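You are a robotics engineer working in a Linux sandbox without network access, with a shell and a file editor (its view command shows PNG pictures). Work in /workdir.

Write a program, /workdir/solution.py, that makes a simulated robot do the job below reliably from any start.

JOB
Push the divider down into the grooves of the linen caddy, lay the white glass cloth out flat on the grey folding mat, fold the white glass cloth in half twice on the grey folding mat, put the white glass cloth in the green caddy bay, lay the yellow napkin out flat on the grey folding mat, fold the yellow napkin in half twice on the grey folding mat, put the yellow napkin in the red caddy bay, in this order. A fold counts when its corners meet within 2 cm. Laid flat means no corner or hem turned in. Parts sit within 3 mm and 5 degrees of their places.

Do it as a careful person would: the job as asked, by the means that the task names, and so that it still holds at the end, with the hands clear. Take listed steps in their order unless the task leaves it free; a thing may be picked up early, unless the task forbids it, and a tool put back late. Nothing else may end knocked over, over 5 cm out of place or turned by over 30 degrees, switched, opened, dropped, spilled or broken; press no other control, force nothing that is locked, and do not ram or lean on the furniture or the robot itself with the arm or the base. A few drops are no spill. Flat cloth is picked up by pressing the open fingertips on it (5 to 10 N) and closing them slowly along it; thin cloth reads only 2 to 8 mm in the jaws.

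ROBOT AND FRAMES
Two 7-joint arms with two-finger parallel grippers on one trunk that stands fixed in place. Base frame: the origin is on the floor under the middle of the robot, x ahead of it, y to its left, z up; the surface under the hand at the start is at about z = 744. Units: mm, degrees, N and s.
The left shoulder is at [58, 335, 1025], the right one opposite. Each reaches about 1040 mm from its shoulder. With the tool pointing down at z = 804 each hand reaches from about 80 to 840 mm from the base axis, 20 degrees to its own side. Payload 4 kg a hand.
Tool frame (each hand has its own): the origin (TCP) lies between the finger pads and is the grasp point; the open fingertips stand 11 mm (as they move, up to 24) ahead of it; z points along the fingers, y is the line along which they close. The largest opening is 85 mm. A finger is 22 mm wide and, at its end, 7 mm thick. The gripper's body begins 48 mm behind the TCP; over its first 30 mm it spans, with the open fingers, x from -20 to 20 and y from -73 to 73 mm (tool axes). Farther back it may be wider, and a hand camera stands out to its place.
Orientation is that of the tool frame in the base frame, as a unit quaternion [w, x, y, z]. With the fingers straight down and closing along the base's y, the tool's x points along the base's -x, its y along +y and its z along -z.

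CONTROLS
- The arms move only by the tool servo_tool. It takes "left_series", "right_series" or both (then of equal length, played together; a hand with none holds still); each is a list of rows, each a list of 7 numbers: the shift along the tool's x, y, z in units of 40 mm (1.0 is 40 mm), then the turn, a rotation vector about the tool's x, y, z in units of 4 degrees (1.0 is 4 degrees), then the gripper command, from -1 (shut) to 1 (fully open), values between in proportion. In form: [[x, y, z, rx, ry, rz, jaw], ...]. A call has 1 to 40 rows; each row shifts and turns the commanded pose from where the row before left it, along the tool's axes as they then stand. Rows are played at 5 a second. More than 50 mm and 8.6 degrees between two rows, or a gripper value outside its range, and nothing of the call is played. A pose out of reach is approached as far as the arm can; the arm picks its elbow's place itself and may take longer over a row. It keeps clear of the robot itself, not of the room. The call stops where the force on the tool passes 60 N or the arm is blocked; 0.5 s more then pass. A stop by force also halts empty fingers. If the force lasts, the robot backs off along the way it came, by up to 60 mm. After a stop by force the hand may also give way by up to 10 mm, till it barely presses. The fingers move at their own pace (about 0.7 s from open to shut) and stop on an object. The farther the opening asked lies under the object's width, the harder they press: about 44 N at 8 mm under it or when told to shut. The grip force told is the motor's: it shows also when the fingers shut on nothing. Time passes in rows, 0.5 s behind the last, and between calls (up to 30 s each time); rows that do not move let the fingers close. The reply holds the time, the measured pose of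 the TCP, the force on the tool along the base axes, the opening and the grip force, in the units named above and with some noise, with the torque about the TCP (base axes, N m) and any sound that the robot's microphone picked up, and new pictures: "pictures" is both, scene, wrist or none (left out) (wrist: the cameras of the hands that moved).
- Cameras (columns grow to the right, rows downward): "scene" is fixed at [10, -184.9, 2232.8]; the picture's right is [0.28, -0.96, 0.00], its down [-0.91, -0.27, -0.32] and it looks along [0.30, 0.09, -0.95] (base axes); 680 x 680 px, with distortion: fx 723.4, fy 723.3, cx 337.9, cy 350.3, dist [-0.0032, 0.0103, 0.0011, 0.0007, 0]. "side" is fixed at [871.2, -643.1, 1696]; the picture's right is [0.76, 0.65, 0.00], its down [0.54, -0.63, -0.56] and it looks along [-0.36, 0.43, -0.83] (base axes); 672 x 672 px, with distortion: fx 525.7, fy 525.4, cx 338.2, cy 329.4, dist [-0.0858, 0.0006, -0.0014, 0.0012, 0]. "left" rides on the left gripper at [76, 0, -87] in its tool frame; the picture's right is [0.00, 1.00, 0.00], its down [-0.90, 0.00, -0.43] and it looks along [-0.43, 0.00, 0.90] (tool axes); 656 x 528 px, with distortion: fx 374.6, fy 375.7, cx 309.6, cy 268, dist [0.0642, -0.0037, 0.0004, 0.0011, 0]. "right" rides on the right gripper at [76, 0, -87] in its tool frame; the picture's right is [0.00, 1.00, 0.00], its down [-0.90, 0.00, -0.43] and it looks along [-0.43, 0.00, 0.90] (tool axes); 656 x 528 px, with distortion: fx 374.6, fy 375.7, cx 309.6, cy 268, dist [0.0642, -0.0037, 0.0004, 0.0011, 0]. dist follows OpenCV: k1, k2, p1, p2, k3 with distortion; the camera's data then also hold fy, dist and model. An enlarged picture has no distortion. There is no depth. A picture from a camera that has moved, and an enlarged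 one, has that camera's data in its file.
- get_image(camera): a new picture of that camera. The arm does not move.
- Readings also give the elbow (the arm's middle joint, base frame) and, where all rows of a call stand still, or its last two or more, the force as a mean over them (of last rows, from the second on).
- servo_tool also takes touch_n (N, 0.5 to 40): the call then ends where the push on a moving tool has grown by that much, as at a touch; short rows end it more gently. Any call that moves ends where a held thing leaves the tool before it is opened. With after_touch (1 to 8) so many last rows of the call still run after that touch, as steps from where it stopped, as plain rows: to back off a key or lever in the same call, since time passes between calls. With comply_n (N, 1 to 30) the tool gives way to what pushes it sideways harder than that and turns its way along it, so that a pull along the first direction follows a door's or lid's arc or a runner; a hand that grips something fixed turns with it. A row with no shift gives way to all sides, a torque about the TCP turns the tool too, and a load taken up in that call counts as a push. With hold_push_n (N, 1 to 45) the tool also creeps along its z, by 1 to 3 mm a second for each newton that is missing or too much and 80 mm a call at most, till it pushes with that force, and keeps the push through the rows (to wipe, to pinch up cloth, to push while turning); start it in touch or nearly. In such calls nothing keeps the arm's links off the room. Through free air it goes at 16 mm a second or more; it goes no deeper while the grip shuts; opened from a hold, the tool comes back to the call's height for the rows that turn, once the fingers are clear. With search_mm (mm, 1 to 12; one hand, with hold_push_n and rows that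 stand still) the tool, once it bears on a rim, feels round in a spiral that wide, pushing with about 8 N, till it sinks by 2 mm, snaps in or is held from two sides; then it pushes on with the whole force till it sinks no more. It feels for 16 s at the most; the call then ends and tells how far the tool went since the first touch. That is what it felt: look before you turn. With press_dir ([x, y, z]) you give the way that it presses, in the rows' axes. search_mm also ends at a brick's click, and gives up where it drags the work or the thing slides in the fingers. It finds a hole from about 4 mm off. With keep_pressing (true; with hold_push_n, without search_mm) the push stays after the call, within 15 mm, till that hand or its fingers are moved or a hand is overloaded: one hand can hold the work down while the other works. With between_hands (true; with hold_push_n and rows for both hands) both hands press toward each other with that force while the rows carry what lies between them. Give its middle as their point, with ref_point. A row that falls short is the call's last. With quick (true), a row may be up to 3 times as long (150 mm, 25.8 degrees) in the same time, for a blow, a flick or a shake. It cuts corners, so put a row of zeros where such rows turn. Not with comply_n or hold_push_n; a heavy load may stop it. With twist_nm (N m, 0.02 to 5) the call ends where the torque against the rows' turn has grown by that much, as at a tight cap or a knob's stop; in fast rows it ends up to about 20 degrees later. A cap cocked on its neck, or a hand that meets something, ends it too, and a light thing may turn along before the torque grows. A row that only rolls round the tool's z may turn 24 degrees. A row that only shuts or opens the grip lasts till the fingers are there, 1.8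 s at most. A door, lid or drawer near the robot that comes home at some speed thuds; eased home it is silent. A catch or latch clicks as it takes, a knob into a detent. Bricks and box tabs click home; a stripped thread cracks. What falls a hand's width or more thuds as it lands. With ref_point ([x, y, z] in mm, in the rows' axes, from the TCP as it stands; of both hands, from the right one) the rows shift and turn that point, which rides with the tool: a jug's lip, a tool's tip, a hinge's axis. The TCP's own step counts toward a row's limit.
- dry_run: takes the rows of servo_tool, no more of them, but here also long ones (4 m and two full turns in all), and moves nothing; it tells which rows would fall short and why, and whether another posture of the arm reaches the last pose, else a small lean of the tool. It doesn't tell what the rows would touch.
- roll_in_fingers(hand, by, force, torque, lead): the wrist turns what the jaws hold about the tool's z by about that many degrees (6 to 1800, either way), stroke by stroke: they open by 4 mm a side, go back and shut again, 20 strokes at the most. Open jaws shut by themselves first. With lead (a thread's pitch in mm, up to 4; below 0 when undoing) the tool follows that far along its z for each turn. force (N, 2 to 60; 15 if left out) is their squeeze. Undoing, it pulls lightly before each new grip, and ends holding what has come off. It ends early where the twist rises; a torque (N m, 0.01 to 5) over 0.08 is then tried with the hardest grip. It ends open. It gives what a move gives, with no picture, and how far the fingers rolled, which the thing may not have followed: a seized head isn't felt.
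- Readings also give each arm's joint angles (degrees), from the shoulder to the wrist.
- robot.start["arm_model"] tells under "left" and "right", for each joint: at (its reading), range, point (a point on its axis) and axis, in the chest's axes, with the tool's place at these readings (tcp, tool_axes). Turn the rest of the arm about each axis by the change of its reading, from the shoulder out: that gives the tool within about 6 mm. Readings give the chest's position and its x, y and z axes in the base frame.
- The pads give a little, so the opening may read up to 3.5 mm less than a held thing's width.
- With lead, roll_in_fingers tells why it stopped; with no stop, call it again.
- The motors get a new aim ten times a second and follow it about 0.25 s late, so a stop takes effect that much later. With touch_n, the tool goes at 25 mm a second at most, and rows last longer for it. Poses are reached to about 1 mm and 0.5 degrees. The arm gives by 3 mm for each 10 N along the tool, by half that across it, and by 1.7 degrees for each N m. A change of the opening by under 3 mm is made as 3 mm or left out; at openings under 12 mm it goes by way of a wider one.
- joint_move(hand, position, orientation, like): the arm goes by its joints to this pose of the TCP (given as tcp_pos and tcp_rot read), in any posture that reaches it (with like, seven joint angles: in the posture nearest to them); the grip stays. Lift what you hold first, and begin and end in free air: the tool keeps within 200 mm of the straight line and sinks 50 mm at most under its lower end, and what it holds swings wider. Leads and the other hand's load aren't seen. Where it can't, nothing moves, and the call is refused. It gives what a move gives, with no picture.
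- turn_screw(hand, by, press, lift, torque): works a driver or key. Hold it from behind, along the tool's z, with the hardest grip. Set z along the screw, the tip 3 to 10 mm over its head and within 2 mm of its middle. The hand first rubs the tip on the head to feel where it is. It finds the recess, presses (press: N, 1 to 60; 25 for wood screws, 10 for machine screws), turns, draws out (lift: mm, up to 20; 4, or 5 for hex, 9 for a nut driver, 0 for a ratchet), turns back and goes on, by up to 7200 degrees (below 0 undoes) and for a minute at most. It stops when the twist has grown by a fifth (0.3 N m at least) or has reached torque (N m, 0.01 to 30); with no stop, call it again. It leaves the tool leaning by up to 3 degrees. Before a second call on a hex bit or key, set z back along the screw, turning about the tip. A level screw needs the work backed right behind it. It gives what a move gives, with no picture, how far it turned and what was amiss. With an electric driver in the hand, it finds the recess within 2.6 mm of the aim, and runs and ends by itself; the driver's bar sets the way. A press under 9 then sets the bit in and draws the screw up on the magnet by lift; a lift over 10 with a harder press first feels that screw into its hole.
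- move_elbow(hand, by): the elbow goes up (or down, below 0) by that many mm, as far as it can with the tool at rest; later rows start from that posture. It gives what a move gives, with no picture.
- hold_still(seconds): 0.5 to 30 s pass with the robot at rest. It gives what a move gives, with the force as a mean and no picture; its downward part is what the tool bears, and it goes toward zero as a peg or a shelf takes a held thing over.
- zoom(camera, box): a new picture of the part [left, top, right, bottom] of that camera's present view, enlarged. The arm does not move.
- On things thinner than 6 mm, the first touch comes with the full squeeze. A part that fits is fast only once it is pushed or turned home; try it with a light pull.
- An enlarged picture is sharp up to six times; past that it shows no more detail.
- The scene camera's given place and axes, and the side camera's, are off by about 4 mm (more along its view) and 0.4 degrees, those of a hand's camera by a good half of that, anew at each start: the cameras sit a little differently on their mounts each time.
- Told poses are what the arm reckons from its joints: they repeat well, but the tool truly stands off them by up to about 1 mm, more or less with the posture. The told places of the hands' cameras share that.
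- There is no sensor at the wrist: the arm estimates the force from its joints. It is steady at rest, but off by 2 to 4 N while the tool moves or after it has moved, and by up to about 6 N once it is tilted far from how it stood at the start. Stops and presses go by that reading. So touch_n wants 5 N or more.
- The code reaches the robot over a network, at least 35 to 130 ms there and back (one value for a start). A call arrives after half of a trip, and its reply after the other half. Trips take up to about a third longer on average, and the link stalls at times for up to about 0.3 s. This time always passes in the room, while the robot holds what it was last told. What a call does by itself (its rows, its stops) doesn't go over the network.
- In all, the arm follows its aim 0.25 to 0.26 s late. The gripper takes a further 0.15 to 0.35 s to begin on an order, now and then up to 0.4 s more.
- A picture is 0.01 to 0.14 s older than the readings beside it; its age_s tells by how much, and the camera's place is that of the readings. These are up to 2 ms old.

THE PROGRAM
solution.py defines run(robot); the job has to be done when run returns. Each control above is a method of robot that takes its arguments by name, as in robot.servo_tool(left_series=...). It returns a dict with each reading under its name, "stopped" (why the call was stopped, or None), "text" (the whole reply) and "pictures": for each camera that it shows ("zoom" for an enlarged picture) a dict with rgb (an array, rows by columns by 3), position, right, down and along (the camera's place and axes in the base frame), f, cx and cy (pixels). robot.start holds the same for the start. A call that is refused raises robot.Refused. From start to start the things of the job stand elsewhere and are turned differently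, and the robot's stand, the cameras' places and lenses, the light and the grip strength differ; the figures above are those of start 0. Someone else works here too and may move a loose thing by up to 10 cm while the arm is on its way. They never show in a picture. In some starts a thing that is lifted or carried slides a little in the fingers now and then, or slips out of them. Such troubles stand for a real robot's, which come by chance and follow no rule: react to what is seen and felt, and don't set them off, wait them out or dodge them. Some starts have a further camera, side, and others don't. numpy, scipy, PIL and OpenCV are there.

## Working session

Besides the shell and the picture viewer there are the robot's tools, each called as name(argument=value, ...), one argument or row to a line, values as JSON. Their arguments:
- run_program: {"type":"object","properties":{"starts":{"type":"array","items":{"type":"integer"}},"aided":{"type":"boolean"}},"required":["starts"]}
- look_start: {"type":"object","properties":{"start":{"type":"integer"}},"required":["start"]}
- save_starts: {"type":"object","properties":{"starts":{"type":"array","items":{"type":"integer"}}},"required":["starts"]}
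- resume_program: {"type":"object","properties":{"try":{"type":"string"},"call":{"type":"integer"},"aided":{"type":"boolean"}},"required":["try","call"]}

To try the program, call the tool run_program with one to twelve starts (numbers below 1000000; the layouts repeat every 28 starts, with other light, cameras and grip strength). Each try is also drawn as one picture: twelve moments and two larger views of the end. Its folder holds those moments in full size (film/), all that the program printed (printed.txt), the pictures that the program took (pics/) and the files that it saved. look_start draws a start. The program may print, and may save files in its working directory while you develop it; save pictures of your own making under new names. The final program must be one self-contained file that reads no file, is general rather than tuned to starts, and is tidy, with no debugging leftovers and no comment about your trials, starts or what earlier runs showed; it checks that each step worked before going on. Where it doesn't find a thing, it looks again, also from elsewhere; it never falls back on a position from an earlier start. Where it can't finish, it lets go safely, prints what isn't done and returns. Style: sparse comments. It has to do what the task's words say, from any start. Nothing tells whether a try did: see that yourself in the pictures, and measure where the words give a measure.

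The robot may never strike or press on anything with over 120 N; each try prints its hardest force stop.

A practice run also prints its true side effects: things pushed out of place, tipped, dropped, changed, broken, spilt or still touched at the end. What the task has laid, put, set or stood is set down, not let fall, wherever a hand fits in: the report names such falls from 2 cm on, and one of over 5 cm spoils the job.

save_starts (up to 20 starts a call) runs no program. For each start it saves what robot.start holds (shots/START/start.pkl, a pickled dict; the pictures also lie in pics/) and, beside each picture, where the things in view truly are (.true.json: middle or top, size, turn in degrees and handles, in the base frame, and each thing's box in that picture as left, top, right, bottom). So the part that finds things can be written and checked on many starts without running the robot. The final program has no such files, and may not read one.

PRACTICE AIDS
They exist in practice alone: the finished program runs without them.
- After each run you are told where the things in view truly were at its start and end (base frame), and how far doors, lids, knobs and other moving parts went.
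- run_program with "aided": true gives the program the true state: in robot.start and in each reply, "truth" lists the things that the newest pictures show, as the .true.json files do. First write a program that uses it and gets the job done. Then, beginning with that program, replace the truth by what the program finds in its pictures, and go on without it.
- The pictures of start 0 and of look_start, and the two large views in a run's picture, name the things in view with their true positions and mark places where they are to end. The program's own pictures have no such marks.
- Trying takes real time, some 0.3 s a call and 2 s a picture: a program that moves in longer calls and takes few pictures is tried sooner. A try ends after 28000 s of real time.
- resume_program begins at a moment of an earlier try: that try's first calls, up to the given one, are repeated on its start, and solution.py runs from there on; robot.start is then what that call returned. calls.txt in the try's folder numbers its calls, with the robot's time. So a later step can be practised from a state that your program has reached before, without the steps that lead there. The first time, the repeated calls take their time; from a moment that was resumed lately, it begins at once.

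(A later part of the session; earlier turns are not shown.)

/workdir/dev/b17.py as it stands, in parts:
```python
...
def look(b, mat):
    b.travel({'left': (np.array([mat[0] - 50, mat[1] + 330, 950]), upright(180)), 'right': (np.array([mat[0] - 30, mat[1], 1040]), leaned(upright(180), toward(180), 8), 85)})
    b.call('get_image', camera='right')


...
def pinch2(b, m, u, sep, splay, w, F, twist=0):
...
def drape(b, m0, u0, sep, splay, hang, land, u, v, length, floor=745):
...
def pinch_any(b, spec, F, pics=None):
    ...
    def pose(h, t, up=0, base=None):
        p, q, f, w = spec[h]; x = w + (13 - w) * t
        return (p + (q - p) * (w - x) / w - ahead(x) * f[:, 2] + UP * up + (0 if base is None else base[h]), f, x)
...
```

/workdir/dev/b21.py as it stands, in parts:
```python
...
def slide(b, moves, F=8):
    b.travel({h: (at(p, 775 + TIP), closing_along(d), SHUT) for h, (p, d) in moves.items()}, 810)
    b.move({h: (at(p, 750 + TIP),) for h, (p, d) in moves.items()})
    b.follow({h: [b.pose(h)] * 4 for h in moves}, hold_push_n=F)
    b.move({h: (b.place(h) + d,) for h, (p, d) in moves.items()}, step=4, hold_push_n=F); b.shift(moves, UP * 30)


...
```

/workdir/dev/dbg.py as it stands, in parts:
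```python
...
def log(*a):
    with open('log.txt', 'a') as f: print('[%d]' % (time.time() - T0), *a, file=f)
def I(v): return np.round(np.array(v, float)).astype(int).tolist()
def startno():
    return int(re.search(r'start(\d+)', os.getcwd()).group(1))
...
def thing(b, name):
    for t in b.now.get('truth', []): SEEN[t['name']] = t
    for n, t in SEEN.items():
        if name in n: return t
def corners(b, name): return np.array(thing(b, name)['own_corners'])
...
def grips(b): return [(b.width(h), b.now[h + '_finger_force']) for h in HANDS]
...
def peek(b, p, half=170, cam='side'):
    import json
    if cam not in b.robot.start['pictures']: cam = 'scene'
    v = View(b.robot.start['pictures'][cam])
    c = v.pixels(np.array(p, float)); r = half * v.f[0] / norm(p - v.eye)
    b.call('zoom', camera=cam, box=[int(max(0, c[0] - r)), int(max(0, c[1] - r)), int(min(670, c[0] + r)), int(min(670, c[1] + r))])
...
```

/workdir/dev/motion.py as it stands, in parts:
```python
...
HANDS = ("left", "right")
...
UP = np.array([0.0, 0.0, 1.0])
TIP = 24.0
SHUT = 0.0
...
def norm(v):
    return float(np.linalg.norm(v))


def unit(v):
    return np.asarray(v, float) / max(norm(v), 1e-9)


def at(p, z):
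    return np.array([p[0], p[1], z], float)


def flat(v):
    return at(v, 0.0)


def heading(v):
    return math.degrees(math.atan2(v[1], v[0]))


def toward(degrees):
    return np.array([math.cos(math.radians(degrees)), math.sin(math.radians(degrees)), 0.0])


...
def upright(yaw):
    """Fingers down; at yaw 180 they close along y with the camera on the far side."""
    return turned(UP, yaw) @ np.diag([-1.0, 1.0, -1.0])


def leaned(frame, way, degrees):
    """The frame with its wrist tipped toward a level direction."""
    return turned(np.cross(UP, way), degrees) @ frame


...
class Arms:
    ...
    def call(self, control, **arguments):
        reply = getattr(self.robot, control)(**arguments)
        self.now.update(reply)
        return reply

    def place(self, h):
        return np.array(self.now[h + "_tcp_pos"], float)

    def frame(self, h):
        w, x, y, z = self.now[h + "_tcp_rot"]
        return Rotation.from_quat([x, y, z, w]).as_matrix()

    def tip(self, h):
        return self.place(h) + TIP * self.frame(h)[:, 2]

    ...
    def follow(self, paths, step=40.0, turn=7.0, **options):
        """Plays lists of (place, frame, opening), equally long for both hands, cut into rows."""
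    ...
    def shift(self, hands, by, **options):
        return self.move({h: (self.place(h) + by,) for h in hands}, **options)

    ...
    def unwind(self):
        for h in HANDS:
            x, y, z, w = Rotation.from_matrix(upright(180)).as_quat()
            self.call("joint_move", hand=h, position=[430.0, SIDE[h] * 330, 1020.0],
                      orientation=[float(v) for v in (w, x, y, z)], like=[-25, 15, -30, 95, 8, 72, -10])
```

```bash
cd /workdir/runs; for r in 029 030 031; do for d in ${r}_start*; do echo "== $d"; grep -E "pinch|gaps|slid|FOLD2|END|gripped|corr|STOP" $d/log.txt | cut -c1-170 | sed 's/^\[[0-9]*\] //'; done; done
```

```text
== 029_start11
  pinch [(3.2, 4.7, 741), (2.7, 7.0, 742)] 758.0
FOLD1 46 gaps [8, -13, 0] [7, -7, -2] sides [361, 10, 355, 15] 761.0 0.53
gaps L [5, 15] R [5, 8] [450, -287, 745] [367, 58, 745] 761.0
slid L [2, 13] R [4, 11] [450, -287, 745] [367, 58, 745] 758.0
  edge corr 4.5 width 145
  pinch [(7.6, 22.2, 746), (2.7, 6.9, 746)] 768.0
FOLD2 a [-12, -23, 14, 21] b [78, 65, -104, -39] spread 184 [745, 745, 745, 745] 785.0 0.35
  pinch [(4.9, 6.2, 745)] 787.0
  gripped a [-12, -22, 15, 20] b [78, 65, -104, -39] spread 184 [745, 745, 745, 745] 787.0 0.35
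END green 20 5 lean 0 a [-8, -12, 13, 7] b [73, 60, -88, -45] spread 170 [747, 748, 796, 781] 796.0 0.35
== 029_start123
  pinch [(2.8, 6.7, 742), (2.8, 11.5, 742)] 758.0
FOLD1 46 gaps [9, -9, 0] [5, -7, -2] sides [362, 9, 359, 13] 759.0 0.54
gaps L [7, 11] R [3, 8] [448, -290, 745] [365, 59, 745] 759.0
slid L [5, 8] R [2, 11] [448, -290, 745] [365, 59, 745] 759.0
  edge corr -2.0 width 143
  pinch [(7.6, 21.0, 747), (4.0, 3.2, 746)] 777.0
FOLD2 a [7, -9, 0, 3] b [5, 2, 2, -8] spread 17 [747, 745, 747, 748] 779.0 0.26
  pinch [(2.0, 26.9, 746)] 777.0
  gripped a [2, -8, 1, 4] b [8, 1, 1, -9] spread 17 [747, 745, 746, 748] 777.0 0.25
END green 20 5 lean 0 a [-3, -8, 4, 6] b [12, 0, -1, -11] spread 25 [748, 748, 750, 751] 770.0 0.28
== 029_start151
  pinch [(4.1, 4.1, 742), (4.4, 2.1, 742)] 758.0
FOLD1 46 gaps [6, -9, 0] [6, -9, -2] sides [362, 11, 362, 11] 760.0 0.54
gaps L [4, 10] R [4, 10] [451, -293, 745] [364, 58, 745] 760.0
slid L [2, 8] R [2, 15] [451, -293, 745] [364, 58, 745] 763.0
  edge corr 0.0 width 145
  pinch [(4.4, 7.4, 747), (3.6, 7.3, 745)] 776.0
FOLD2 a [8, -11, 2, 1] b [1, 7, 4, -12] spread 23 [746, 745, 745, 747] 779.0 0.27
  pinch [(2.0, 21.8, 746)] 776.0
  gripped a [2, -9, 4, 3] b [4, 6, 3, -13] spread 24 [748, 745, 745, 748] 776.0 0.26
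END green 20 5 lean 0 a [0, -9, 4, 4] b [7, 6, 2, -15] spread 26 [749, 748, 749, 751] 781.0 0.27
== 029_start39
  pinch [(3.0, 6.3, 741), (3.0, 4.3, 742)] 758.0
FOLD1 46 gaps [9, -7, -1] [6, -8, -2] sides [362, 10, 362, 11] 759.0 0.54
gaps L [7, 9] R [4, 9] [449, -291, 745] [364, 61, 745] 759.0
slid L [4, 7] R [3, 11] [449, -290, 745] [364, 60, 745] 761.0
  edge corr -3.5 width 144
  pinch [(2.3, 4.6, 746), (2.7, 4.7, 746)] 776.0
FOLD2 a [5, -5, 1, -1] b [7, -5, -3, 1] spread 17 [748, 745, 747, 747] 770.0 0.26
  pinch [(3.0, 11.2, 746)] 773.0
  gripped a [-1, -3, 3, 1] b [11, -6, -4, 0] spread 17 [747, 745, 747, 748] 773.0 0.26
END green 20 5 lean 0 a [-3, -5, 4, 4] b [14, -6, -6, -3] spread 21 [749, 748, 750, 751] 772.0 0.28
== 029_start67
  pinch [(2.8, 15.3, 742), (2.8, 6.4, 742)] 758.0
FOLD1 46 gaps [8, -8, 0] [5, -8, -2] sides [361, 10, 361, 11] 759.0 0.54
gaps L [6, 10] R [3, 9] [450, -290, 745] [367, 61, 745] 759.0
slid L [4, 8] R [2, 12] [450, -289, 745] [367, 61, 745] 760.0
  edge corr -5.0 width 143
  pinch [(7.1, 22.0, 746), (2.5, 12.5, 746)] 772.0
FOLD2 a [7, -15, 2, 7] b [4, -2, -20, 18] spread 39 [746, 745, 745, 745] 776.0 0.28
  pinch [(5.9, 10.6, 747)] 781.0
  gripped a [7, -14, 2, 5] b [5, -3, -21, 19] spread 41 [746, 745, 745, 745] 781.0 0.26
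END green 20 5 lean 0 a [4, -13, 6, 3] b [5, -3, -18, 16] spread 34 [750, 748, 748, 748] 779.0 0.28
== 029_start95
  pinch [(2.9, 9.4, 741), (2.4, 13.4, 742)] 758.0
FOLD1 46 gaps [8, -10, 0] [6, -7, -2] sides [361, 9, 358, 13] 759.0 0.54
gaps L [5, 12] R [4, 8] [451, -288, 745] [368, 60, 745] 759.0
slid L [4, 10] R [3, 11] [451, -288, 745] [368, 60, 745] 759.0
  edge corr -5.5 width 144
  pinch [(2.4, 8.8, 746), (3.1, 6.6, 745)] 775.0
FOLD2 a [4, -5, 1, 0] b [9, -5, -6, 2] spread 17 [747, 745, 747, 747] 765.0 0.28
  pinch [(1.9, 36.1, 746)] 775.0
  gripped a [0, -3, 3, 1] b [10, -6, -6, 2] spread 17 [747, 745, 747, 747] 775.0 0.27
END green 20 5 lean 0 a [-2, -5, 4, 3] b [14, -6, -8, -1] spread 23 [749, 748, 749, 751] 773.0 0.29
== 030_start11
  pinch [(2.7, 6.6, 742), (3.2, 3.6, 741)] 758.0
FOLD1 46 gaps [8, -9, 0] [6, -8, -1] sides [362, 10, 360, 12] 759.0 0.54
gaps L [6, 11] R [4, 9] [451, -289, 745] [370, 62, 745] 759.0
slid L [4, 9] R [2, 12] [451, -288, 745] [370, 62, 745] 760.0
  edge corr 4.5 width 144
  pinch [(10.8, 27.1, 747), (8.9, 26.4, 745)] 782.0
FOLD2 a [-3, 5, 7, -9] b [0, -5, 5, 0] spread 17 [749, 745, 747, 748] 785.0 0.27
  pinch [(6.8, 12.3, 747)] 780.0
  gripped a [-7, 6, 9, -8] b [3, -6, 4, -1] spread 18 [750, 745, 747, 748] 780.0 0.26
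END green 20 5 lean 0 a [-11, 8, 13, -10] b [10, -8, 1, -4] spread 26 [750, 748, 750, 751] 784.0 0.28
== 030_start123
  pinch [(2.8, 8.6, 742), (2.8, 8.4, 742)] 758.0
FOLD1 46 gaps [9, -9, 0] [7, -8, -2] sides [361, 11, 360, 13] 759.0 0.54
gaps L [7, 11] R [5, 9] [450, -290, 745] [367, 60, 745] 759.0
slid L [5, 9] R [2, 12] [449, -290, 745] [367, 60, 745] 760.0
  edge corr -2.5 width 143
  pinch [(6.0, 11.6, 747), (8.4, 14.5, 746)] 776.0
STOP stopped in row 4 (right hand): the held thing left the tool; the commanded pose is now the measured one
FOLD2 a [-6, 0, -17, 22] b [24, 19, -27, -16] spread 52 [746, 745, 745, 762] 794.0 0.26
  pinch [(2.0, 27.0, 746)] 789.0
  gripped a [-6, 1, -16, 22] b [24, 18, -27, -15] spread 52 [746, 745, 745, 761] 789.0 0.27
END green 20 5 lean 0 a [-7, -8, 8, 7] b [23, 24, -34, -13] spread 76 [749, 748, 794, 777] 794.0 0.28
== 030_start151
  pinch [(2.7, 5.7, 742), (2.7, 6.2, 741)] 758.0
FOLD1 46 gaps [4, -13, 0] [7, -9, -2] sides [361, 12, 358, 14] 759.0 0.54
gaps L [1, 14] R [5, 10] [449, -291, 745] [365, 57, 745] 759.0
slid L [-1, 12] R [3, 13] [449, -291, 745] [365, 57, 745] 760.0
  edge corr 0.0 width 144
  pinch [(6.8, 19.3, 748), (4.4, 5.8, 746)] 775.0
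FOLD2 a [16, -19, 2, 0] b [-7, 7, 0, 0] spread 37 [745, 745, 745, 747] 776.0 0.27
  pinch [(3.6, 21.8, 747)] 775.0
  gripped a [12, -17, 4, 2] b [-2, 6, -1, -2] spread 30 [745, 745, 745, 747] 775.0 0.25
END green 20 5 lean 0 a [1, -11, 5, 5] b [16, 3, -8, -11] spread 30 [748, 748, 760, 761] 779.0 0.27
== 030_start39
  pinch [(4.6, 4.4, 741), (2.7, 9.4, 742)] 758.0
FOLD1 46 gaps [9, -11, 0] [6, -6, -2] sides [362, 9, 356, 14] 760.0 0.54
gaps L [6, 13] R [4, 7] [446, -288, 745] [366, 59, 745] 760.0
slid L [5, 10] R [3, 10] [446, -288, 745] [366, 59, 745] 758.0
  edge corr -3.5 width 144
  pinch [(3.4, 23.1, 746), (4.2, 2.2, 746)] 797.0
FOLD2 a [15, -23, 3, 4] b [-13, 12, 7, -6] spread 46 [745, 745, 745, 746] 776.0 0.27
  pinch [(4.2, 2.3, 747)] 771.0
  gripped a [15, -22, 4, 4] b [-13, 11, 7, -6] spread 44 [745, 745, 745, 746] 771.0 0.27
END green 20 5 lean 0 a [14, -22, 4, 4] b [-12, 10, 8, -6] spread 42 [745, 745, 745, 747] 772.0 0.27
== 030_start67
  pinch [(2.8, 10.9, 742), (2.8, 9.6, 742)] 758.0
FOLD1 46 gaps [8, -8, 0] [6, -8, -2] sides [361, 10, 361, 11] 759.0 0.54
gaps L [6, 10] R [4, 9] [449, -290, 745] [365, 61, 745] 759.0
slid L [4, 8] R [3, 11] [449, -289, 745] [366, 61, 745] 761.0
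  edge corr -5.5 width 143
  pinch [(3.1, 6.0, 746), (2.5, 8.8, 746)] 785.0
FOLD2 a [8, -5, 6, -9] b [-7, 11, -4, 0] spread 22 [748, 745, 747, 748] 784.0 0.25
  pinch [(1.9, 31.9, 746)] 781.0
  gripped a [1, -2, 9, -9] b [-2, 9, -7, 0] spread 19 [747, 745, 747, 748] 781.0 0.24
END green 20 5 lean 0 a [-17, 2, 18, -3] b [20, 2, -14, -8] spread 49 [748, 749, 752, 752] 782.0 0.29
== 030_start95
  pinch [(2.9, 7.9, 741), (2.9, 8.6, 741)] 758.0
FOLD1 46 gaps [8, -10, 0] [6, -9, -2] sides [361, 11, 360, 13] 759.0 0.54
gaps L [5, 12] R [4, 10] [451, -289, 745] [367, 61, 745] 759.0
slid L [3, 9] R [2, 13] [451, -289, 745] [367, 61, 745] 761.0
  edge corr -5.5 width 145
  pinch [(7.2, 17.3, 748), (1.7, 36.2, 746)] 780.0
FOLD2 a [9, -8, 9, -10] b [4, -2, -7, 5] spread 23 [745, 745, 745, 747] 775.0 0.26
  pinch [(2.9, 10.0, 746)] 772.0
  gripped a [3, -6, 12, -9] b [6, -3, -7, 5] spread 24 [746, 745, 745, 748] 772.0 0.25
END green 20 5 lean 0 a [2, -5, 11, -7] b [9, -2, -9, 2] spread 23 [752, 748, 760, 751] 779.0 0.28
== 031_start11
  pinch [(2.7, 7.3, 742), (2.7, 3.5, 742)] 758.0
FOLD1 46 gaps [10, -8, 0] [6, -7, -2] sides [362, 9, 360, 13] 759.0 0.54
gaps L [8, 10] R [4, 8] [450, -290, 745] [367, 60, 745] 759.0
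slid L [9, 6] R [-7, 4] [450, -290, 745] [367, 60, 745] 760.0
  edge corr 2.25 width 145 l 5
  pinch [(2.4, 10.5, 747), (3.2, 7.9, 745)] 778.0
FOLD2 a [4, -4, 1, -1] b [12, -8, -7, 2] spread 21 [747, 745, 747, 747] 770.0 0.27
== 031_start123
  pinch [(2.8, 13.4, 742), (2.8, 9.0, 742)] 758.0
FOLD1 46 gaps [5, -13, 0] [7, -10, -2] sides [362, 12, 359, 14] 759.0 0.54
gaps L [2, 14] R [5, 11] [448, -290, 745] [367, 60, 745] 759.0
slid L [4, 7] R [-16, 5] [448, -290, 745] [367, 60, 745] 762.0
  edge corr -1.25 width 146 l 6
  pinch [(2.8, 26.9, 747), (2.4, 6.4, 746)] 795.0
FOLD2 a [34, -30, -10, 5] b [-43, -16, -1, 60] spread 109 [767, 745, 745, 745] 780.0 0.31
  pinch [(4.8, 6.8, 747)] 773.0
  gripped a [36, -30, -10, 5] b [-35, -18, -3, 57] spread 99 [763, 745, 745, 745] 773.0 0.3
END green pin a [9, -32, 3, 20] b [16, -16, -18, 18] spread 68 [755, 748, 748, 776] 788.0 0.3
== 031_start151
  pinch [(4.1, 2.2, 742), (3.6, 4.2, 741)] 758.0
FOLD1 46 gaps [2, -15, 0] [8, -10, -2] sides [362, 13, 358, 15] 759.0 0.54
gaps L [-1, 15] R [6, 12] [452, -289, 745] [367, 59, 745] 759.0
slid L [1, 9] R [-15, 4] [452, -289, 745] [367, 59, 745] 762.0
  edge corr 0.0 width 148 l 7
  pinch [(4.4, 6.8, 748), (2.7, 5.9, 746)] 772.0
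FOLD2 a [6, -5, 0, -2] b [-6, -13, 12, 7] spread 26 [749, 745, 745, 747] 777.0 0.28
  pinch [(11.2, 20.2, 747)] 779.0
  gripped a [-1, 1, 5, -4] b [-6, -12, 13, 5] spread 26 [750, 745, 745, 747] 779.0 0.28
END green scoop a [-5, 3, 9, -6] b [-2, -13, 11, 4] spread 25 [753, 748, 748, 752] 777.0 0.29
== 031_start39
  pinch [(4.6, 3.9, 741), (2.3, 22.8, 742)] 758.0
FOLD1 46 gaps [9, -6, -1] [5, -7, -1] sides [361, 9, 361, 11] 759.0 0.54
gaps L [7, 8] R [3, 8] [450, -292, 745] [364, 59, 745] 759.0
slid L [9, 6] R [-6, 6] [450, -292, 745] [364, 59, 745] 760.0
  edge corr -2.0 width 144 l 6
  pinch [(2.3, 23.0, 746), (4.2, 2.8, 746)] 777.0
FOLD2 a [2, -3, 1, 0] b [14, -15, -3, 4] spread 30 [746, 745, 746, 746] 770.0 0.27
== 031_start67
  pinch [(2.8, 11.2, 742), (2.8, 7.9, 742)] 758.0
FOLD1 46 gaps [8, -8, 0] [6, -7, -2] sides [362, 9, 360, 11] 760.0 0.54
gaps L [6, 10] R [4, 8] [451, -290, 745] [366, 60, 745] 760.0
slid L [8, 6] R [-10, 5] [451, -290, 745] [366, 60, 745] 760.0
  edge corr -2.5 width 144 l 5
  pinch [(3.7, 4.8, 746), (2.8, 6.5, 746)] 778.0
FOLD2 a [3, -4, 2, -2] b [8, -9, -1, 1] spread 18 [748, 745, 747, 748] 773.0 0.26
== 031_start95
  pinch [(3.1, 4.6, 742), (2.9, 6.6, 742)] 758.0
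FOLD1 46 gaps [8, -9, 0] [6, -8, -2] sides [362, 10, 360, 12] 759.0 0.54
gaps L [6, 11] R [4, 9] [451, -289, 745] [369, 62, 745] 759.0
slid L [8, 6] R [-9, 6] [452, -289, 745] [369, 62, 745] 761.0
  edge corr -2.5 width 146 l 6
  pinch [(3.6, 35.8, 748), (2.4, 14.0, 745)] 776.0
FOLD2 a [3, -2, 1, -2] b [14, -19, -3, 7] spread 34 [745, 745, 745, 745] 772.0 0.28
```

```bash
cd /workdir/runs; for d in 029_start39 029_start95 029_start123 029_start67 029_start11 031_start11 031_start39 031_start67 031_start95 031_start123; do echo "== $d"; grep -E "hang \(|down \(|FOLD2" $d/log.txt | cut -c1-200 | sed 's/^\[[0-9]*\] //'; done; cat 031_start39/calls.txt | cut -c1-100 | head -60
```

```text
== 029_start39
hang (-25, 197) s [-47, -20, -25, -44] b [57, 38, 45, 50] z [32, 33, 27, 33] spread 33 [(2.3, 3.6), (2.7, 4.1)]
down (250, 10) s [81, 92, 86, 87] b [56, 43, 46, 48] z [3, 0, 2, 2] spread 17 
FOLD2 a [5, -5, 1, -1] b [7, -5, -3, 1] spread 17 [748, 745, 747, 747] 770.0 0.26
== 029_start95
hang (-25, 197) s [-55, -24, -27, -50] b [59, 42, 46, 55] z [30, 31, 24, 31] spread 35 [(2.4, 8.0), (2.9, 4.5)]
down (250, 10) s [80, 89, 83, 85] b [54, 41, 41, 48] z [2, 0, 2, 2] spread 16 
FOLD2 a [4, -5, 1, 0] b [9, -5, -6, 2] spread 17 [747, 745, 747, 747] 765.0 0.28
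== 029_start123
hang (-25, 197) s [-57, -27, -29, -56] b [57, 51, 60, 46] z [31, 32, 25, 30] spread 31 [(2.4, 5.6), (2.0, 27.1)]
down (250, 10) s [83, 99, 90, 87] b [50, 48, 48, 39] z [2, 0, 2, 3] spread 16 
FOLD2 a [7, -9, 0, 3] b [5, 2, 2, -8] spread 17 [747, 745, 747, 748] 779.0 0.26
== 029_start67
hang (-25, 197) s [-47, -16, -26, -45] b [50, 27, 38, 65] z [33, 33, 28, 33] spread 47 [(2.5, 6.8), (2.5, 11.4)]
down (250, 10) s [83, 105, 88, 83] b [44, 38, 19, 58] z [1, 0, 0, 0] spread 39 
FOLD2 a [7, -15, 2, 7] b [4, -2, -20, 18] spread 39 [746, 745, 745, 745] 776.0 0.28
== 029_start11
hang (-25, 197) s [-43, -28, 10, -18] b [58, 43, -93, -44] z [25, 28, 0, -4] spread 162 [(2.4, 8.1), (2.4, 6.2)]
down (250, 10) s [82, 92, 56, 49] b [62, 50, -119, -54] z [0, 0, 0, 0] spread 183 
FOLD2 a [-12, -23, 14, 21] b [78, 65, -104, -39] spread 184 [745, 745, 745, 745] 785.0 0.35
== 031_start11
hang (-25, 197) s [-51, -22, -25, -49] b [60, 34, 43, 52] z [31, 31, 25, 31] spread 39 [(2.4, 10.0), (2.4, 5.9)]
down (250, 10) s [81, 89, 84, 86] b [52, 34, 34, 43] z [2, 0, 2, 2] spread 20 
FOLD2 a [4, -4, 1, -1] b [12, -8, -7, 2] spread 21 [747, 745, 747, 747] 770.0 0.27
== 031_start39
hang (-25, 197) s [-45, -16, -18, -44] b [62, 28, 39, 53] z [31, 32, 25, 30] spread 45 [(1.9, 22.6), (1.9, 22.9)]
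down (250, 10) s [85, 91, 86, 87] b [55, 28, 40, 48] z [2, 0, 1, 2] spread 28 
FOLD2 a [2, -3, 1, 0] b [14, -15, -3, 4] spread 30 [746, 745, 746, 746] 770.0 0.27
== 031_start67
hang (-25, 197) s [-52, -22, -25, -49] b [61, 34, 43, 54] z [32, 31, 25, 33] spread 40 [(1.9, 31.9), (2.5, 4.6)]
down (250, 10) s [83, 91, 85, 88] b [50, 35, 43, 44] z [3, 0, 2, 3] spread 18 
FOLD2 a [3, -4, 2, -2] b [8, -9, -1, 1] spread 18 [748, 745, 747, 748] 773.0 0.26
== 031_start95
hang (-25, 197) s [-61, -21, -21, -57] b [53, 18, 36, 50] z [32, 30, 25, 35] spread 53 [(1.9, 36.3), (1.9, 13.3)]
down (250, 10) s [81, 87, 84, 87] b [45, 15, 32, 42] z [0, 0, 0, 0] spread 30 
FOLD2 a [3, -2, 1, -2] b [14, -19, -3, 7] spread 34 [745, 745, 745, 745] 772.0 0.28
== 031_start123
hang (-25, 197) s [-99, -12, -13, -48] b [-5, -17, 3, 55] z [30, 49, 32, 29] spread 90 [(2.4, 26.8), (2.4, 6.4)]
down (250, 10) s [77, 130, 108, 88] b [-38, -25, -11, 48] z [38, 0, 0, 0] spread 94 
FOLD2 a [34, -30, -10, 5] b [-43, -16, -1, 60] spread 109 [767, 745, 745, 745] 780.0 0.31
1 8.4 s joint_move
2 16.6 s joint_move
3 20.6 s servo_tool
4 21.8 s servo_tool
5 23.4 s servo_tool
6 26.4 s servo_tool
7 32.0 s servo_tool
8 34.3 s servo_tool
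9 39.7 s servo_tool
10 43.8 s servo_tool
11 45.0 s servo_tool
12 46.2 s servo_tool
13 47.3 s servo_tool
14 48.7 s servo_tool
15 49.5 s servo_tool
16 51.0 s servo_tool
17 52.2 s servo_tool
18 53.0 s servo_tool
19 57.3 s servo_tool
20 57.4 s get_image
21 63.5 s servo_tool
22 63.7 s get_image
23 66.9 s servo_tool
24 67.9 s servo_tool
25 69.3 s servo_tool
26 71.6 s servo_tool
27 77.2 s servo_tool
28 82.7 s servo_tool
29 88.5 s servo_tool
30 90.0 s servo_tool
31 92.0 s servo_tool
32 93.8 s servo_tool
33 100.4 s servo_tool
34 100.5 s get_image
35 105.8 s servo_tool
36 105.9 s get_image
37 108.8 s servo_tool
```

```bash
cd /workdir; ls runs | sed 's/_start.*//' | uniq | tr '\n' ' '; cat dev/e21.py dev/e22.py | head -120; for d in runs/028_start*; do echo "== $d"; grep -vE "FOLD1|hang \[|down \[|err" $d/log.txt | cut -c1-190 | sed 's/^\[[0-9]*\] //' | tail -n +4; done; which gcc cc g++ clang tcc
```

```text
003 004 005 006 007 008 009 010 011 012 013 014 015 016 017 018 019 020 021 022 023 024 025 026 027 028 029 030 031 
def run(robot):
    b = Arms(robot); k = startno() // 28 % 6; name = 'white'
    mat = np.array(thing(b, 'mat')['top'])
    b.unwind()
    fold1(b, name, mat, 280, 360, 46, 14, 742)
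    gaps(b, name, 'gaps')
    look(b, mat)
    v, u = grab2(b, name, mat, 8.5, 0, 42)
    P = {h: at(b.tip(h), 745) for h in HANDS}; R = {h: b.frame(h) for h in HANDS}; c = (P['left'] + P['right']) / 2
    def go(d, points, tag=None, **kw):
        r = b.follow({h: [(P[h] + d * (s - 85) + UP * z - TIP * R[h][:, 2], R[h], SHUT) for s, z in points] for h in HANDS}, **kw)
        if r['stopped']: log('STOP', r['stopped'])
        if tag:
            C = corners(b, name); log(tag, points[-1], 's', I((C - c) @ d + 85), 'b', I((C - c) @ -u), 'z', I(C[:, 2] - 745), 'spread', round(max(norm(p - q) for p in C for q in C)))
    go(v, [(85, 25), (85, 197)], step=20)
    order = [(v, 'R', 167), (-v, 'L', 167), (v, 'R', 150)] if k % 2 == 0 else [(v, 'R', 150), (-v, 'L', 150), (v, 'R', 180)]
    for d, tag, T in order:
        go(d, [(0, 197)], tag + ' hang', step=20)
        if tag == 'R' and T == order[0][2]: peek(b, c + UP * 90 - d * 85, 130)
        go(d, [(0, T), (40, T - 40)], '   ', step=12)
        go(d, [(T - 70, 70)], '   ', step=15)
        go(d, [(T - 20, 20)], '   ', step=15)
        if tag == 'R' and T == order[0][2]: peek(b, c, 130)
        go(d, [(180, 10)], '   ', step=15)
        if T != order[2][2] or tag == 'L': go(d, [(150, 50), (60, 140), (30, 197)], step=25)

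def grab3(b, name, mat, mode, shift, sinset, w=46, F=8):
    C = corners(b, name); v = unit(flat(C[1] + C[2] - C[0] - C[3])); u = np.cross(UP, v)
    Q = outline(b, mat, 746); c = at(C.mean(0), 746)
    t = (Q[abs((Q - c) @ v) < 25] - c) @ u; lo, hi = np.percentile(t, 0.3), t.max()
    eo = ((C[2] + C[3]) / 2 - c) @ v - shift
    E = c + u * lo + v * eo
    f0 = upright(heading(-u) + 180); fl = leaned(upright(heading(u) + 180), u, 4 if sinset < 30 else 8)
    b.travel({'right': (E + UP * 18 - ahead(w) * f0[:, 2], f0, w)}, 830); b.call('get_image', camera='right')
    e = edge_seen(b, E, u, v); log('  edge corr', e, 'width', round(hi - lo)); E = E + u * e
    S = c + u * (hi + e - sinset) + v * 0
    if mode == 'lean':
        fr = leaned(f0, -u, 12); p = E + u * (4 + 11) + UP * 2.3
    else:
        fr = f0; p = E + u * (8.5 - 11)
    pinch_any(b, {'left': (S + UP * 2, S + UP * 2, fl, w), 'right': (p, p, fr, w)}, F)
    if mode == 'regrip':
        b.shift(HANDS, UP * 18, step=10); b.shift(['right'], -UP * 14, step=10)
        b.grip(['right'], 28); p0 = b.place('right')
        b.follow({'right': [(p0 + UP * 16, fr, 28), (p0 + UP * 16 + u * 24, fr, 28), (p0 + u * 24, fr, 28)]}, step=8); peek(b, E, 90)
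        b.follow({'right': [b.pose('right')] * 3}, hold_push_n=6)
        b.follow({'right': [(b.place('right'), fr, x) for x in (22, 17, 13)]}, hold_push_n=6); b.grip(['right'], SHUT); log('  regrip', grips(b))
    return v, u

def run(robot):
    b = Arms(robot); k = startno() // 28 % 6; name = 'white'
    mat = np.array(thing(b, 'mat')['top'])
    b.unwind()
    fold1(b, name, mat, 280, 360, 46, 14, 742)
    gaps(b, name, 'gaps')
    look(b, mat)
    mode = ['lean', 'regrip'][k % 2]; log(mode)
    v, u = grab3(b, name, mat, mode, 5, 42)
    P = {h: at(b.tip(h), 745) for h in HANDS}; R = {h: b.frame(h) for h in HANDS}; c = (P['left'] + P['right']) / 2
    def go(d, points, tag=None, **kw):
        o = 200 if d @ v > 0 else 115
        r = b.follow({h: [(P[h] + d * (s - o) + UP * z - TIP * R[h][:, 2], R[h], SHUT) for s, z in points] for h in HANDS}, **kw)
        if r['stopped']: log('STOP', r['stopped'])
        if tag:
            C = corners(b, name); log(tag, points[-1], 's', I((C - c) @ d + o), 'b', I((C - c) @ -u), 'z', I(C[:, 2] - 745), 'spread', round(max(norm(p - q) for p in C for q in C)), grips(b) if 'hang' in tag else '')
    go(v, [(200, 40)], 'lift', step=15); go(v, [(200, 197)], step=20)
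    for d, tag in [(v, 'R'), (-v, 'L')]:
        go(d, [(-30, 197)], tag + ' hang', step=15)
        if tag == 'R': peek(b, c + UP * 90 - d * 230, 130)
        go(d, [(0, 165), (45, 158), (165, 75)], '   ', step=12)
        go(d, [(235, 28)], '   ', step=12)
        go(d, [(265, 10)], '   ', step=12)
        if tag == 'R': peek(b, c, 130); go(d, [(240, 50), (150, 140), (120, 197)], step=25)
    b.grip(HANDS, 26); b.move({h: (b.place(h) + u * SIDE[h] * 32 + UP * 10,) for h in HANDS}, step=10); b.shift(HANDS, UP * 50)
    report2(b, name, 'FOLD2', -v, u)
== runs/028_start11
gaps L [5, 14] R [4, 8] [450, -287, 745] [367, 59, 745] 760.0
lean
  edge corr 5.0 width 145
  pinch [(2.4, 11.8, 747), (4.3, 5.4, 748)] 774.0
lift (200, 40) s [43, 354, 377, 30] b [71, 56, 42, 47] z [0, 0, 0, 0] spread 347 
R hang (-30, 197) s [-44, -29, 31, -44] b [59, 57, -73, -102] z [29, 38, 0, -4] spread 165 [(2.4, 11.8), (2.4, 26.7)]
    (165, 75) s [27, 48, 24, -5] b [61, 57, -80, -129] z [0, 0, 0, -4] spread 194 
    (235, 28) s [81, 95, 28, 48] b [73, 65, -104, -135] z [0, 0, 0, 0] spread 211 
    (265, 10) s [105, 120, 54, 79] b [73, 65, -104, -137] z [0, 0, 0, 1] spread 211 
L hang (-30, 197) s [4, -2, 60, 102] b [58, 52, -111, -114] z [30, 39, 0, 0] spread 200 [(2.4, 10.8), (2.4, 27.1)]
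    (165, 75) s [6, 0, 60, 102] b [51, 44, -112, -114] z [22, 30, 0, 0] spread 192 
    (235, 28) s [75, 79, 59, 124] b [60, 57, -112, -117] z [0, 2, 0, 1] spread 184 
    (265, 10) s [101, 107, 62, 150] b [64, 58, -122, -116] z [0, 2, 0, 0] spread 190 
FOLD2 a [-1, -7, 51, -44] b [95, 89, -99, -86] spread 201 [745, 747, 745, 745] 778.0 0.37
== runs/028_start123
gaps L [6, 12] R [5, 9] [449, -289, 745] [367, 61, 745] 760.0
lean
  edge corr -2.0 width 143
  pinch [(2.4, 7.7, 747), (4.0, 26.8, 748)] 766.0
lift (200, 40) s [39, 337, 356, 42] b [58, 68, 58, 48] z [1, 0, 0, 0] spread 318 
R hang (-30, 197) s [-49, -32, -36, -45] b [51, 58, 48, 48] z [30, 45, 25, 30] spread 24 [(2.4, 7.9), (3.6, 26.6)]
    (165, 75) s [29, 69, 32, 31] b [66, 65, 54, 58] z [2, 0, 0, 2] spread 40 
    (235, 28) s [75, 100, 77, 78] b [60, 61, 52, 54] z [2, 0, 0, 2] spread 25 
    (265, 10) s [99, 121, 100, 101] b [59, 62, 53, 53] z [3, 0, 0, 2] spread 22 
L hang (-30, 197) s [32, 16, 24, 35] b [58, 61, 53, 48] z [30, 46, 26, 30] spread 28 [(2.4, 8.3), (3.6, 26.8)]
    (165, 75) s [24, 14, 19, 25] b [51, 56, 47, 43] z [23, 37, 18, 22] spread 23 
    (235, 28) s [93, 93, 79, 88] b [59, 66, 61, 49] z [1, 5, 0, 1] spread 18 
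    (265, 10) s [110, 118, 101, 106] b [62, 65, 60, 51] z [1, 6, 2, 1] spread 19 
FOLD2 a [1, -12, 7, 5] b [5, 1, 1, -7] spread 20 [746, 750, 747, 746] 768.0 0.28
== runs/028_start151
gaps L [6, 11] R [4, 9] [450, -291, 745] [366, 59, 745] 759.0
regrip
  edge corr -0.5 width 145
  pinch [(2.4, 22.4, 748), (2.7, 9.3, 745)] 787.0
  regrip [(2.0, 22.0), (3.2, 6.3)]
lift (200, 40) s [55, 324, 357, 46] b [67, 53, 40, 54] z [1, 0, 0, 0] spread 310 
R hang (-30, 197) s [-78, -22, -21, -53] b [53, 51, 38, 48] z [49, 69, 33, 36] spread 61 [(2.0, 21.7), (3.2, 5.8)]
    (165, 75) s [36, 103, 43, 30] b [67, 49, 28, 57] z [0, 0, 0, 0] spread 73 
    (235, 28) s [83, 127, 81, 77] b [69, 46, 29, 61] z [0, 0, 0, 0] spread 52 
    (265, 10) s [112, 142, 104, 105] b [70, 49, 37, 65] z [0, 0, 0, 0] spread 41 
L hang (-30, 197) s [53, 36, 44, 44] b [64, 55, 47, 54] z [40, 64, 30, 31] spread 36 [(2.0, 21.9), (3.2, 6.6)]
    (165, 75) s [44, 19, 34, 36] b [63, 55, 46, 53] z [35, 59, 24, 26] spread 39 
    (235, 28) s [100, 107, 75, 80] b [62, 59, 55, 41] z [0, 5, 0, 0] spread 33 
    (265, 10) s [123, 136, 103, 105] b [70, 61, 55, 52] z [0, 4, 1, 0] spread 34 
FOLD2 a [-3, -28, 16, 15] b [12, -7, -1, -4] spread 45 [745, 750, 746, 745] 779.0 0.27
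== runs/028_start39
gaps L [6, 11] R [4, 9] [446, -289, 745] [366, 62, 745] 759.0
regrip
  edge corr -4.0 width 144
  pinch [(2.3, 7.4, 747), (3.0, 3.8, 746)] 781.0
  regrip [(2.3, 7.1), (3.4, 3.0)]
lift (200, 40) s [47, 338, 356, 45] b [58, 65, 59, 50] z [0, 1, 0, 0] spread 311 
R hang (-30, 197) s [-80, -30, -36, -50] b [69, 64, 55, 56] z [56, 57, 33, 37] spread 52 [(2.3, 7.4), (3.4, 2.5)]
    (165, 75) s [46, 74, 31, 32] b [79, 62, 51, 61] z [0, 0, 0, 1] spread 44 
    (235, 28) s [94, 108, 77, 79] b [80, 65, 55, 63] z [0, 0, 0, 1] spread 32 
    (265, 10) s [118, 129, 101, 103] b [79, 66, 58, 63] z [0, 0, 0, 1] spread 29 
L hang (-30, 197) s [43, 10, 26, 34] b [84, 64, 63, 61] z [47, 48, 27, 30] spread 39 [(2.3, 7.1), (3.4, 2.8)]
    (165, 75) s [28, 6, 14, 18] b [81, 61, 61, 61] z [40, 41, 20, 23] spread 32 
    (235, 28) s [107, 90, 75, 85] b [74, 60, 61, 54] z [0, 4, 0, 0] spread 34 
    (265, 10) s [129, 120, 103, 110] b [80, 66, 66, 61] z [0, 5, 0, 0] spread 29 
FOLD2 a [-12, -8, 13, 7] b [12, -4, -1, -7] spread 28 [745, 750, 745, 745] 768.0 0.29
== runs/028_start67
gaps L [4, 12] R [5, 6] [453, -289, 745] [364, 55, 745] 761.0
lean
  edge corr -5.0 width 144
  pinch [(4.0, 5.4, 747), (4.0, 8.3, 748)] 765.0
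lift (200, 40) s [39, 349, 360, 41] b [58, 60, 55, 49] z [1, 2, 0, 0] spread 322 
R hang (-30, 197) s [-49, -24, -28, -50] b [58, 47, 39, 39] z [31, 36, 19, 26] spread 30 [(1.9, 32.2), (3.7, 6.6)]
    (165, 75) s [28, 51, 26, 24] b [69, 48, 36, 48] z [0, 0, 0, 1] spread 34 
    (235, 28) s [78, 92, 71, 73] b [70, 48, 37, 48] z [0, 0, 0, 2] spread 34 
    (265, 10) s [101, 112, 93, 97] b [63, 45, 34, 43] z [0, 0, 1, 2] spread 31 
L hang (-30, 197) s [41, 31, 36, 43] b [67, 53, 42, 42] z [32, 37, 19, 25] spread 28 [(1.9, 31.5), (3.7, 6.7)]
    (165, 75) s [24, 14, 19, 32] b [58, 47, 37, 37] z [24, 30, 13, 18] spread 24 
    (235, 28) s [88, 79, 70, 79] b [62, 51, 45, 36] z [0, 5, 0, 0] spread 27 
    (265, 10) s [111, 105, 94, 101] b [67, 53, 49, 43] z [0, 5, 0, 0] spread 26 
FOLD2 a [-9, -6, 11, 4] b [14, -4, -1, -9] spread 27 [745, 751, 745, 745] 773.0 0.29
== runs/028_start95
gaps L [-2, 16] R [6, 12] [452, -289, 745] [367, 58, 745] 759.0
regrip
  edge corr -5.5 width 144
  pinch [(2.4, 7.9, 747), (2.9, 7.7, 745)] 781.0
  regrip [(2.4, 8.0), (3.1, 11.3)]
lift (200, 40) s [47, 337, 359, 46] b [59, 61, 55, 54] z [1, 1, 0, 0] spread 313 
R hang (-30, 197) s [-32, -25, -33, -49] b [91, 65, 57, 65] z [75, 57, 34, 38] spread 53 [(2.4, 7.4), (3.1, 11.8)]
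    (165, 75) s [70, 66, 34, 35] b [100, 64, 53, 73] z [0, 0, 0, 0] spread 59 
    (235, 28) s [115, 109, 80, 81] b [99, 65, 56, 74] z [0, 0, 0, 1] spread 56 
    (265, 10) s [140, 135, 106, 107] b [98, 67, 60, 72] z [0, 0, 0, 1] spread 51 
L hang (-30, 197) s [43, 24, 31, 41] b [90, 62, 58, 63] z [56, 49, 28, 30] spread 44 [(2.4, 7.3), (3.1, 11.7)]
    (165, 75) s [31, 14, 21, 34] b [86, 61, 56, 61] z [49, 43, 22, 24] spread 42 
    (235, 28) s [111, 90, 76, 82] b [80, 55, 52, 57] z [0, 4, 0, 0] spread 45 
    (265, 10) s [133, 118, 101, 107] b [84, 59, 56, 63] z [0, 5, 0, 0] spread 43 
FOLD2 a [-16, -5, 14, 7] b [20, -8, -9, -2] spread 42 [745, 750, 745, 745] 771.0 0.29which: no gcc in (/usr/local/sbin:/usr/local/bin:/usr/sbin:/usr/bin:/sbin:/bin)
which: no cc in (/usr/local/sbin:/usr/local/bin:/usr/sbin:/usr/bin:/sbin:/bin)
which: no g++ in (/usr/local/sbin:/usr/local/bin:/usr/sbin:/usr/bin:/sbin:/bin)
which: no clang in (/usr/local/sbin:/usr/local/bin:/usr/sbin:/usr/bin:/sbin:/bin)
which: no tcc in (/usr/local/sbin:/usr/local/bin:/usr/sbin:/usr/bin:/sbin:/bin)
```

```bash
cd /workdir
cat > dev/b26.py <<'E'

def fold1n(b, name, mat, L, W, w, phi, z=746, skew=0):
    C = corners(b, name); u = unit(flat(C[3] - C[2]))
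    P = dict(left=C[3] + unit(flat(C[0] - C[3])) * (L / 2 + skew) - u * 19, right=C[2] + unit(flat(C[1] - C[2])) * (L / 2 - skew) + u * 19)
    m = at((P['left'] + P['right']) / 2, z); u = unit(flat(P['left'] - P['right'])); sep = norm(flat(P['left'] - P['right']))
    pinch2(b, m, u, sep, 0, w, 8)
    u1 = toward(90 + phi); v = -np.cross(u1, UP)
    drape(b, m, u, sep, 0, L / 2 - w / 2, mat - v * 75, u1, v, L / 2 + 10)

def frame2(b, name):
    C = corners(b, name); v = unit(flat(C[1] + C[2] - C[0] - C[3])); return C, v, np.cross(UP, v)

def gaps2(b, name, tag):
    C, v, u = frame2(b, name); M = np.array([u, v]).T
    log(tag, 'L d,l', I((C[3] - C[0]) @ M), 'R', I((C[2] - C[1]) @ M), thing(b, name)['top_z'])

def report3(b, name, tag, v, u):
    C = corners(b, name)[[3, 0, 1, 2]]; G = (C - C.mean(0)) @ np.array([-v, u]).T
    log(tag, 'top..bottom a', I(G[:, 0]), 'b', I(G[:, 1]), 'spread', round(max(norm(p - q) for p in C for q in C)), I(C[:, 2] - 745), thing(b, name)['top_z'], thing(b, name)['lies_open'])
E
cat > dev/e26.py <<'E'

def run(robot):
    b = Arms(robot); k = startno() // 28 % 6; name = 'white'
    mat = np.array(thing(b, 'mat')['top'])
    b.unwind()
    fold1n(b, name, mat, 280, 360, 46, 14, 742)
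    gaps2(b, name, 'gaps')
    share = [0, .25, .5][k % 3]; w = 42; log('share', share)
    C, v, u = frame2(b, name)
    if k >= 3:
        slide(b, {'left': (C[3] + v * 35 - u * 25, v * 7)}); gaps2(b, name, 'slid'); C, v, u = frame2(b, name)
    l = (C[3] - C[0]) @ v; e = min(l * .83 - 3, 9)
    E0 = at(C[0], 746) - u * 14
    S0 = at(C[0], 746) + v * l / 2 - u * 120
    fl = leaned(upright(heading(u) + 180), -v, 2.5); fr = leaned(upright(heading(-u) + 180), -u, 4)
    E = E0 + v * (e + w / 2); S = S0 + v * (e + w / 2 - l / 2) + UP * 2
    pinch_any(b, {'left': (E, E + v * w * (.5 - share), fl, w), 'right': (S, S + v * w * (.5 - share), fr, w)}, 8, pics=True)
    b.call('get_image', camera='left')
    P = {h: at(b.tip(h), 745) for h in HANDS}; R = {h: b.frame(h) for h in HANDS}
    o = (P['left'] - E0) @ v; top = (corners(b, name) - C) @ v; log('  moved', I(top), 'o', round(o))
    def go(points, tag=None, side=0, **kw):
        r = b.follow({h: [(P[h] + v * (s - o) + u * side + UP * z - TIP * R[h][:, 2], R[h], SHUT) for s, z in points] for h in HANDS}, **kw)
        if r['stopped']: log('STOP', r['stopped'])
        if tag:
            D = corners(b, name)[[3, 0, 1, 2]]; log(tag, points[-1], 's', I((D - C[0]) @ v), 'b', I((D - C[0]) @ u), 'z', I(D[:, 2] - 745), grips(b))
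    go([(o, 15), (o + 20, 60)], 'lift', step=15, pictures='wrist')
    go([(o + 20, 250), (-30, 340), (-30, 340), (-30, 340)], 'hang', step=22)
    peek(b, P['left'] + UP * 180, 220)
    go([(-10, 295), (35, 285), (262, 100)], 'out', step=16)
    go([(190, 97), (150, 88)], 'back', step=16, pictures='wrist')
    D = corners(b, name); off = (D[1] + D[2] - C[0] - C[3]) / 2; ds, db = off @ v, off @ u; log('  off', round(ds), round(db))
    go([(115 + ds, 72), (78 + ds, 42), (o + 6 + ds, 16), (o + ds, 8)], 'down', side=db, step=12)
    b.shift(HANDS, -UP * 2)
    b.follow({h: [b.pose(h)] * 4 for h in HANDS}, hold_push_n=8)
    b.follow({h: [(b.place(h) - v * x * (.5 - share), b.frame(h), x) for x in (14, 22, 30, 38, 46, 46)] for h in HANDS}, hold_push_n=8)
    b.shift(HANDS, UP * 45, pictures='wrist')
    report3(b, name, 'FOLD2', v, u)
    look(b, mat)
E
cat dev/motion.py dev/view.py dev/dbg.py dev/b17.py dev/b21.py dev/b26.py dev/e26.py > solution.py; python -c "import solution"
```

```text
(no output)
```

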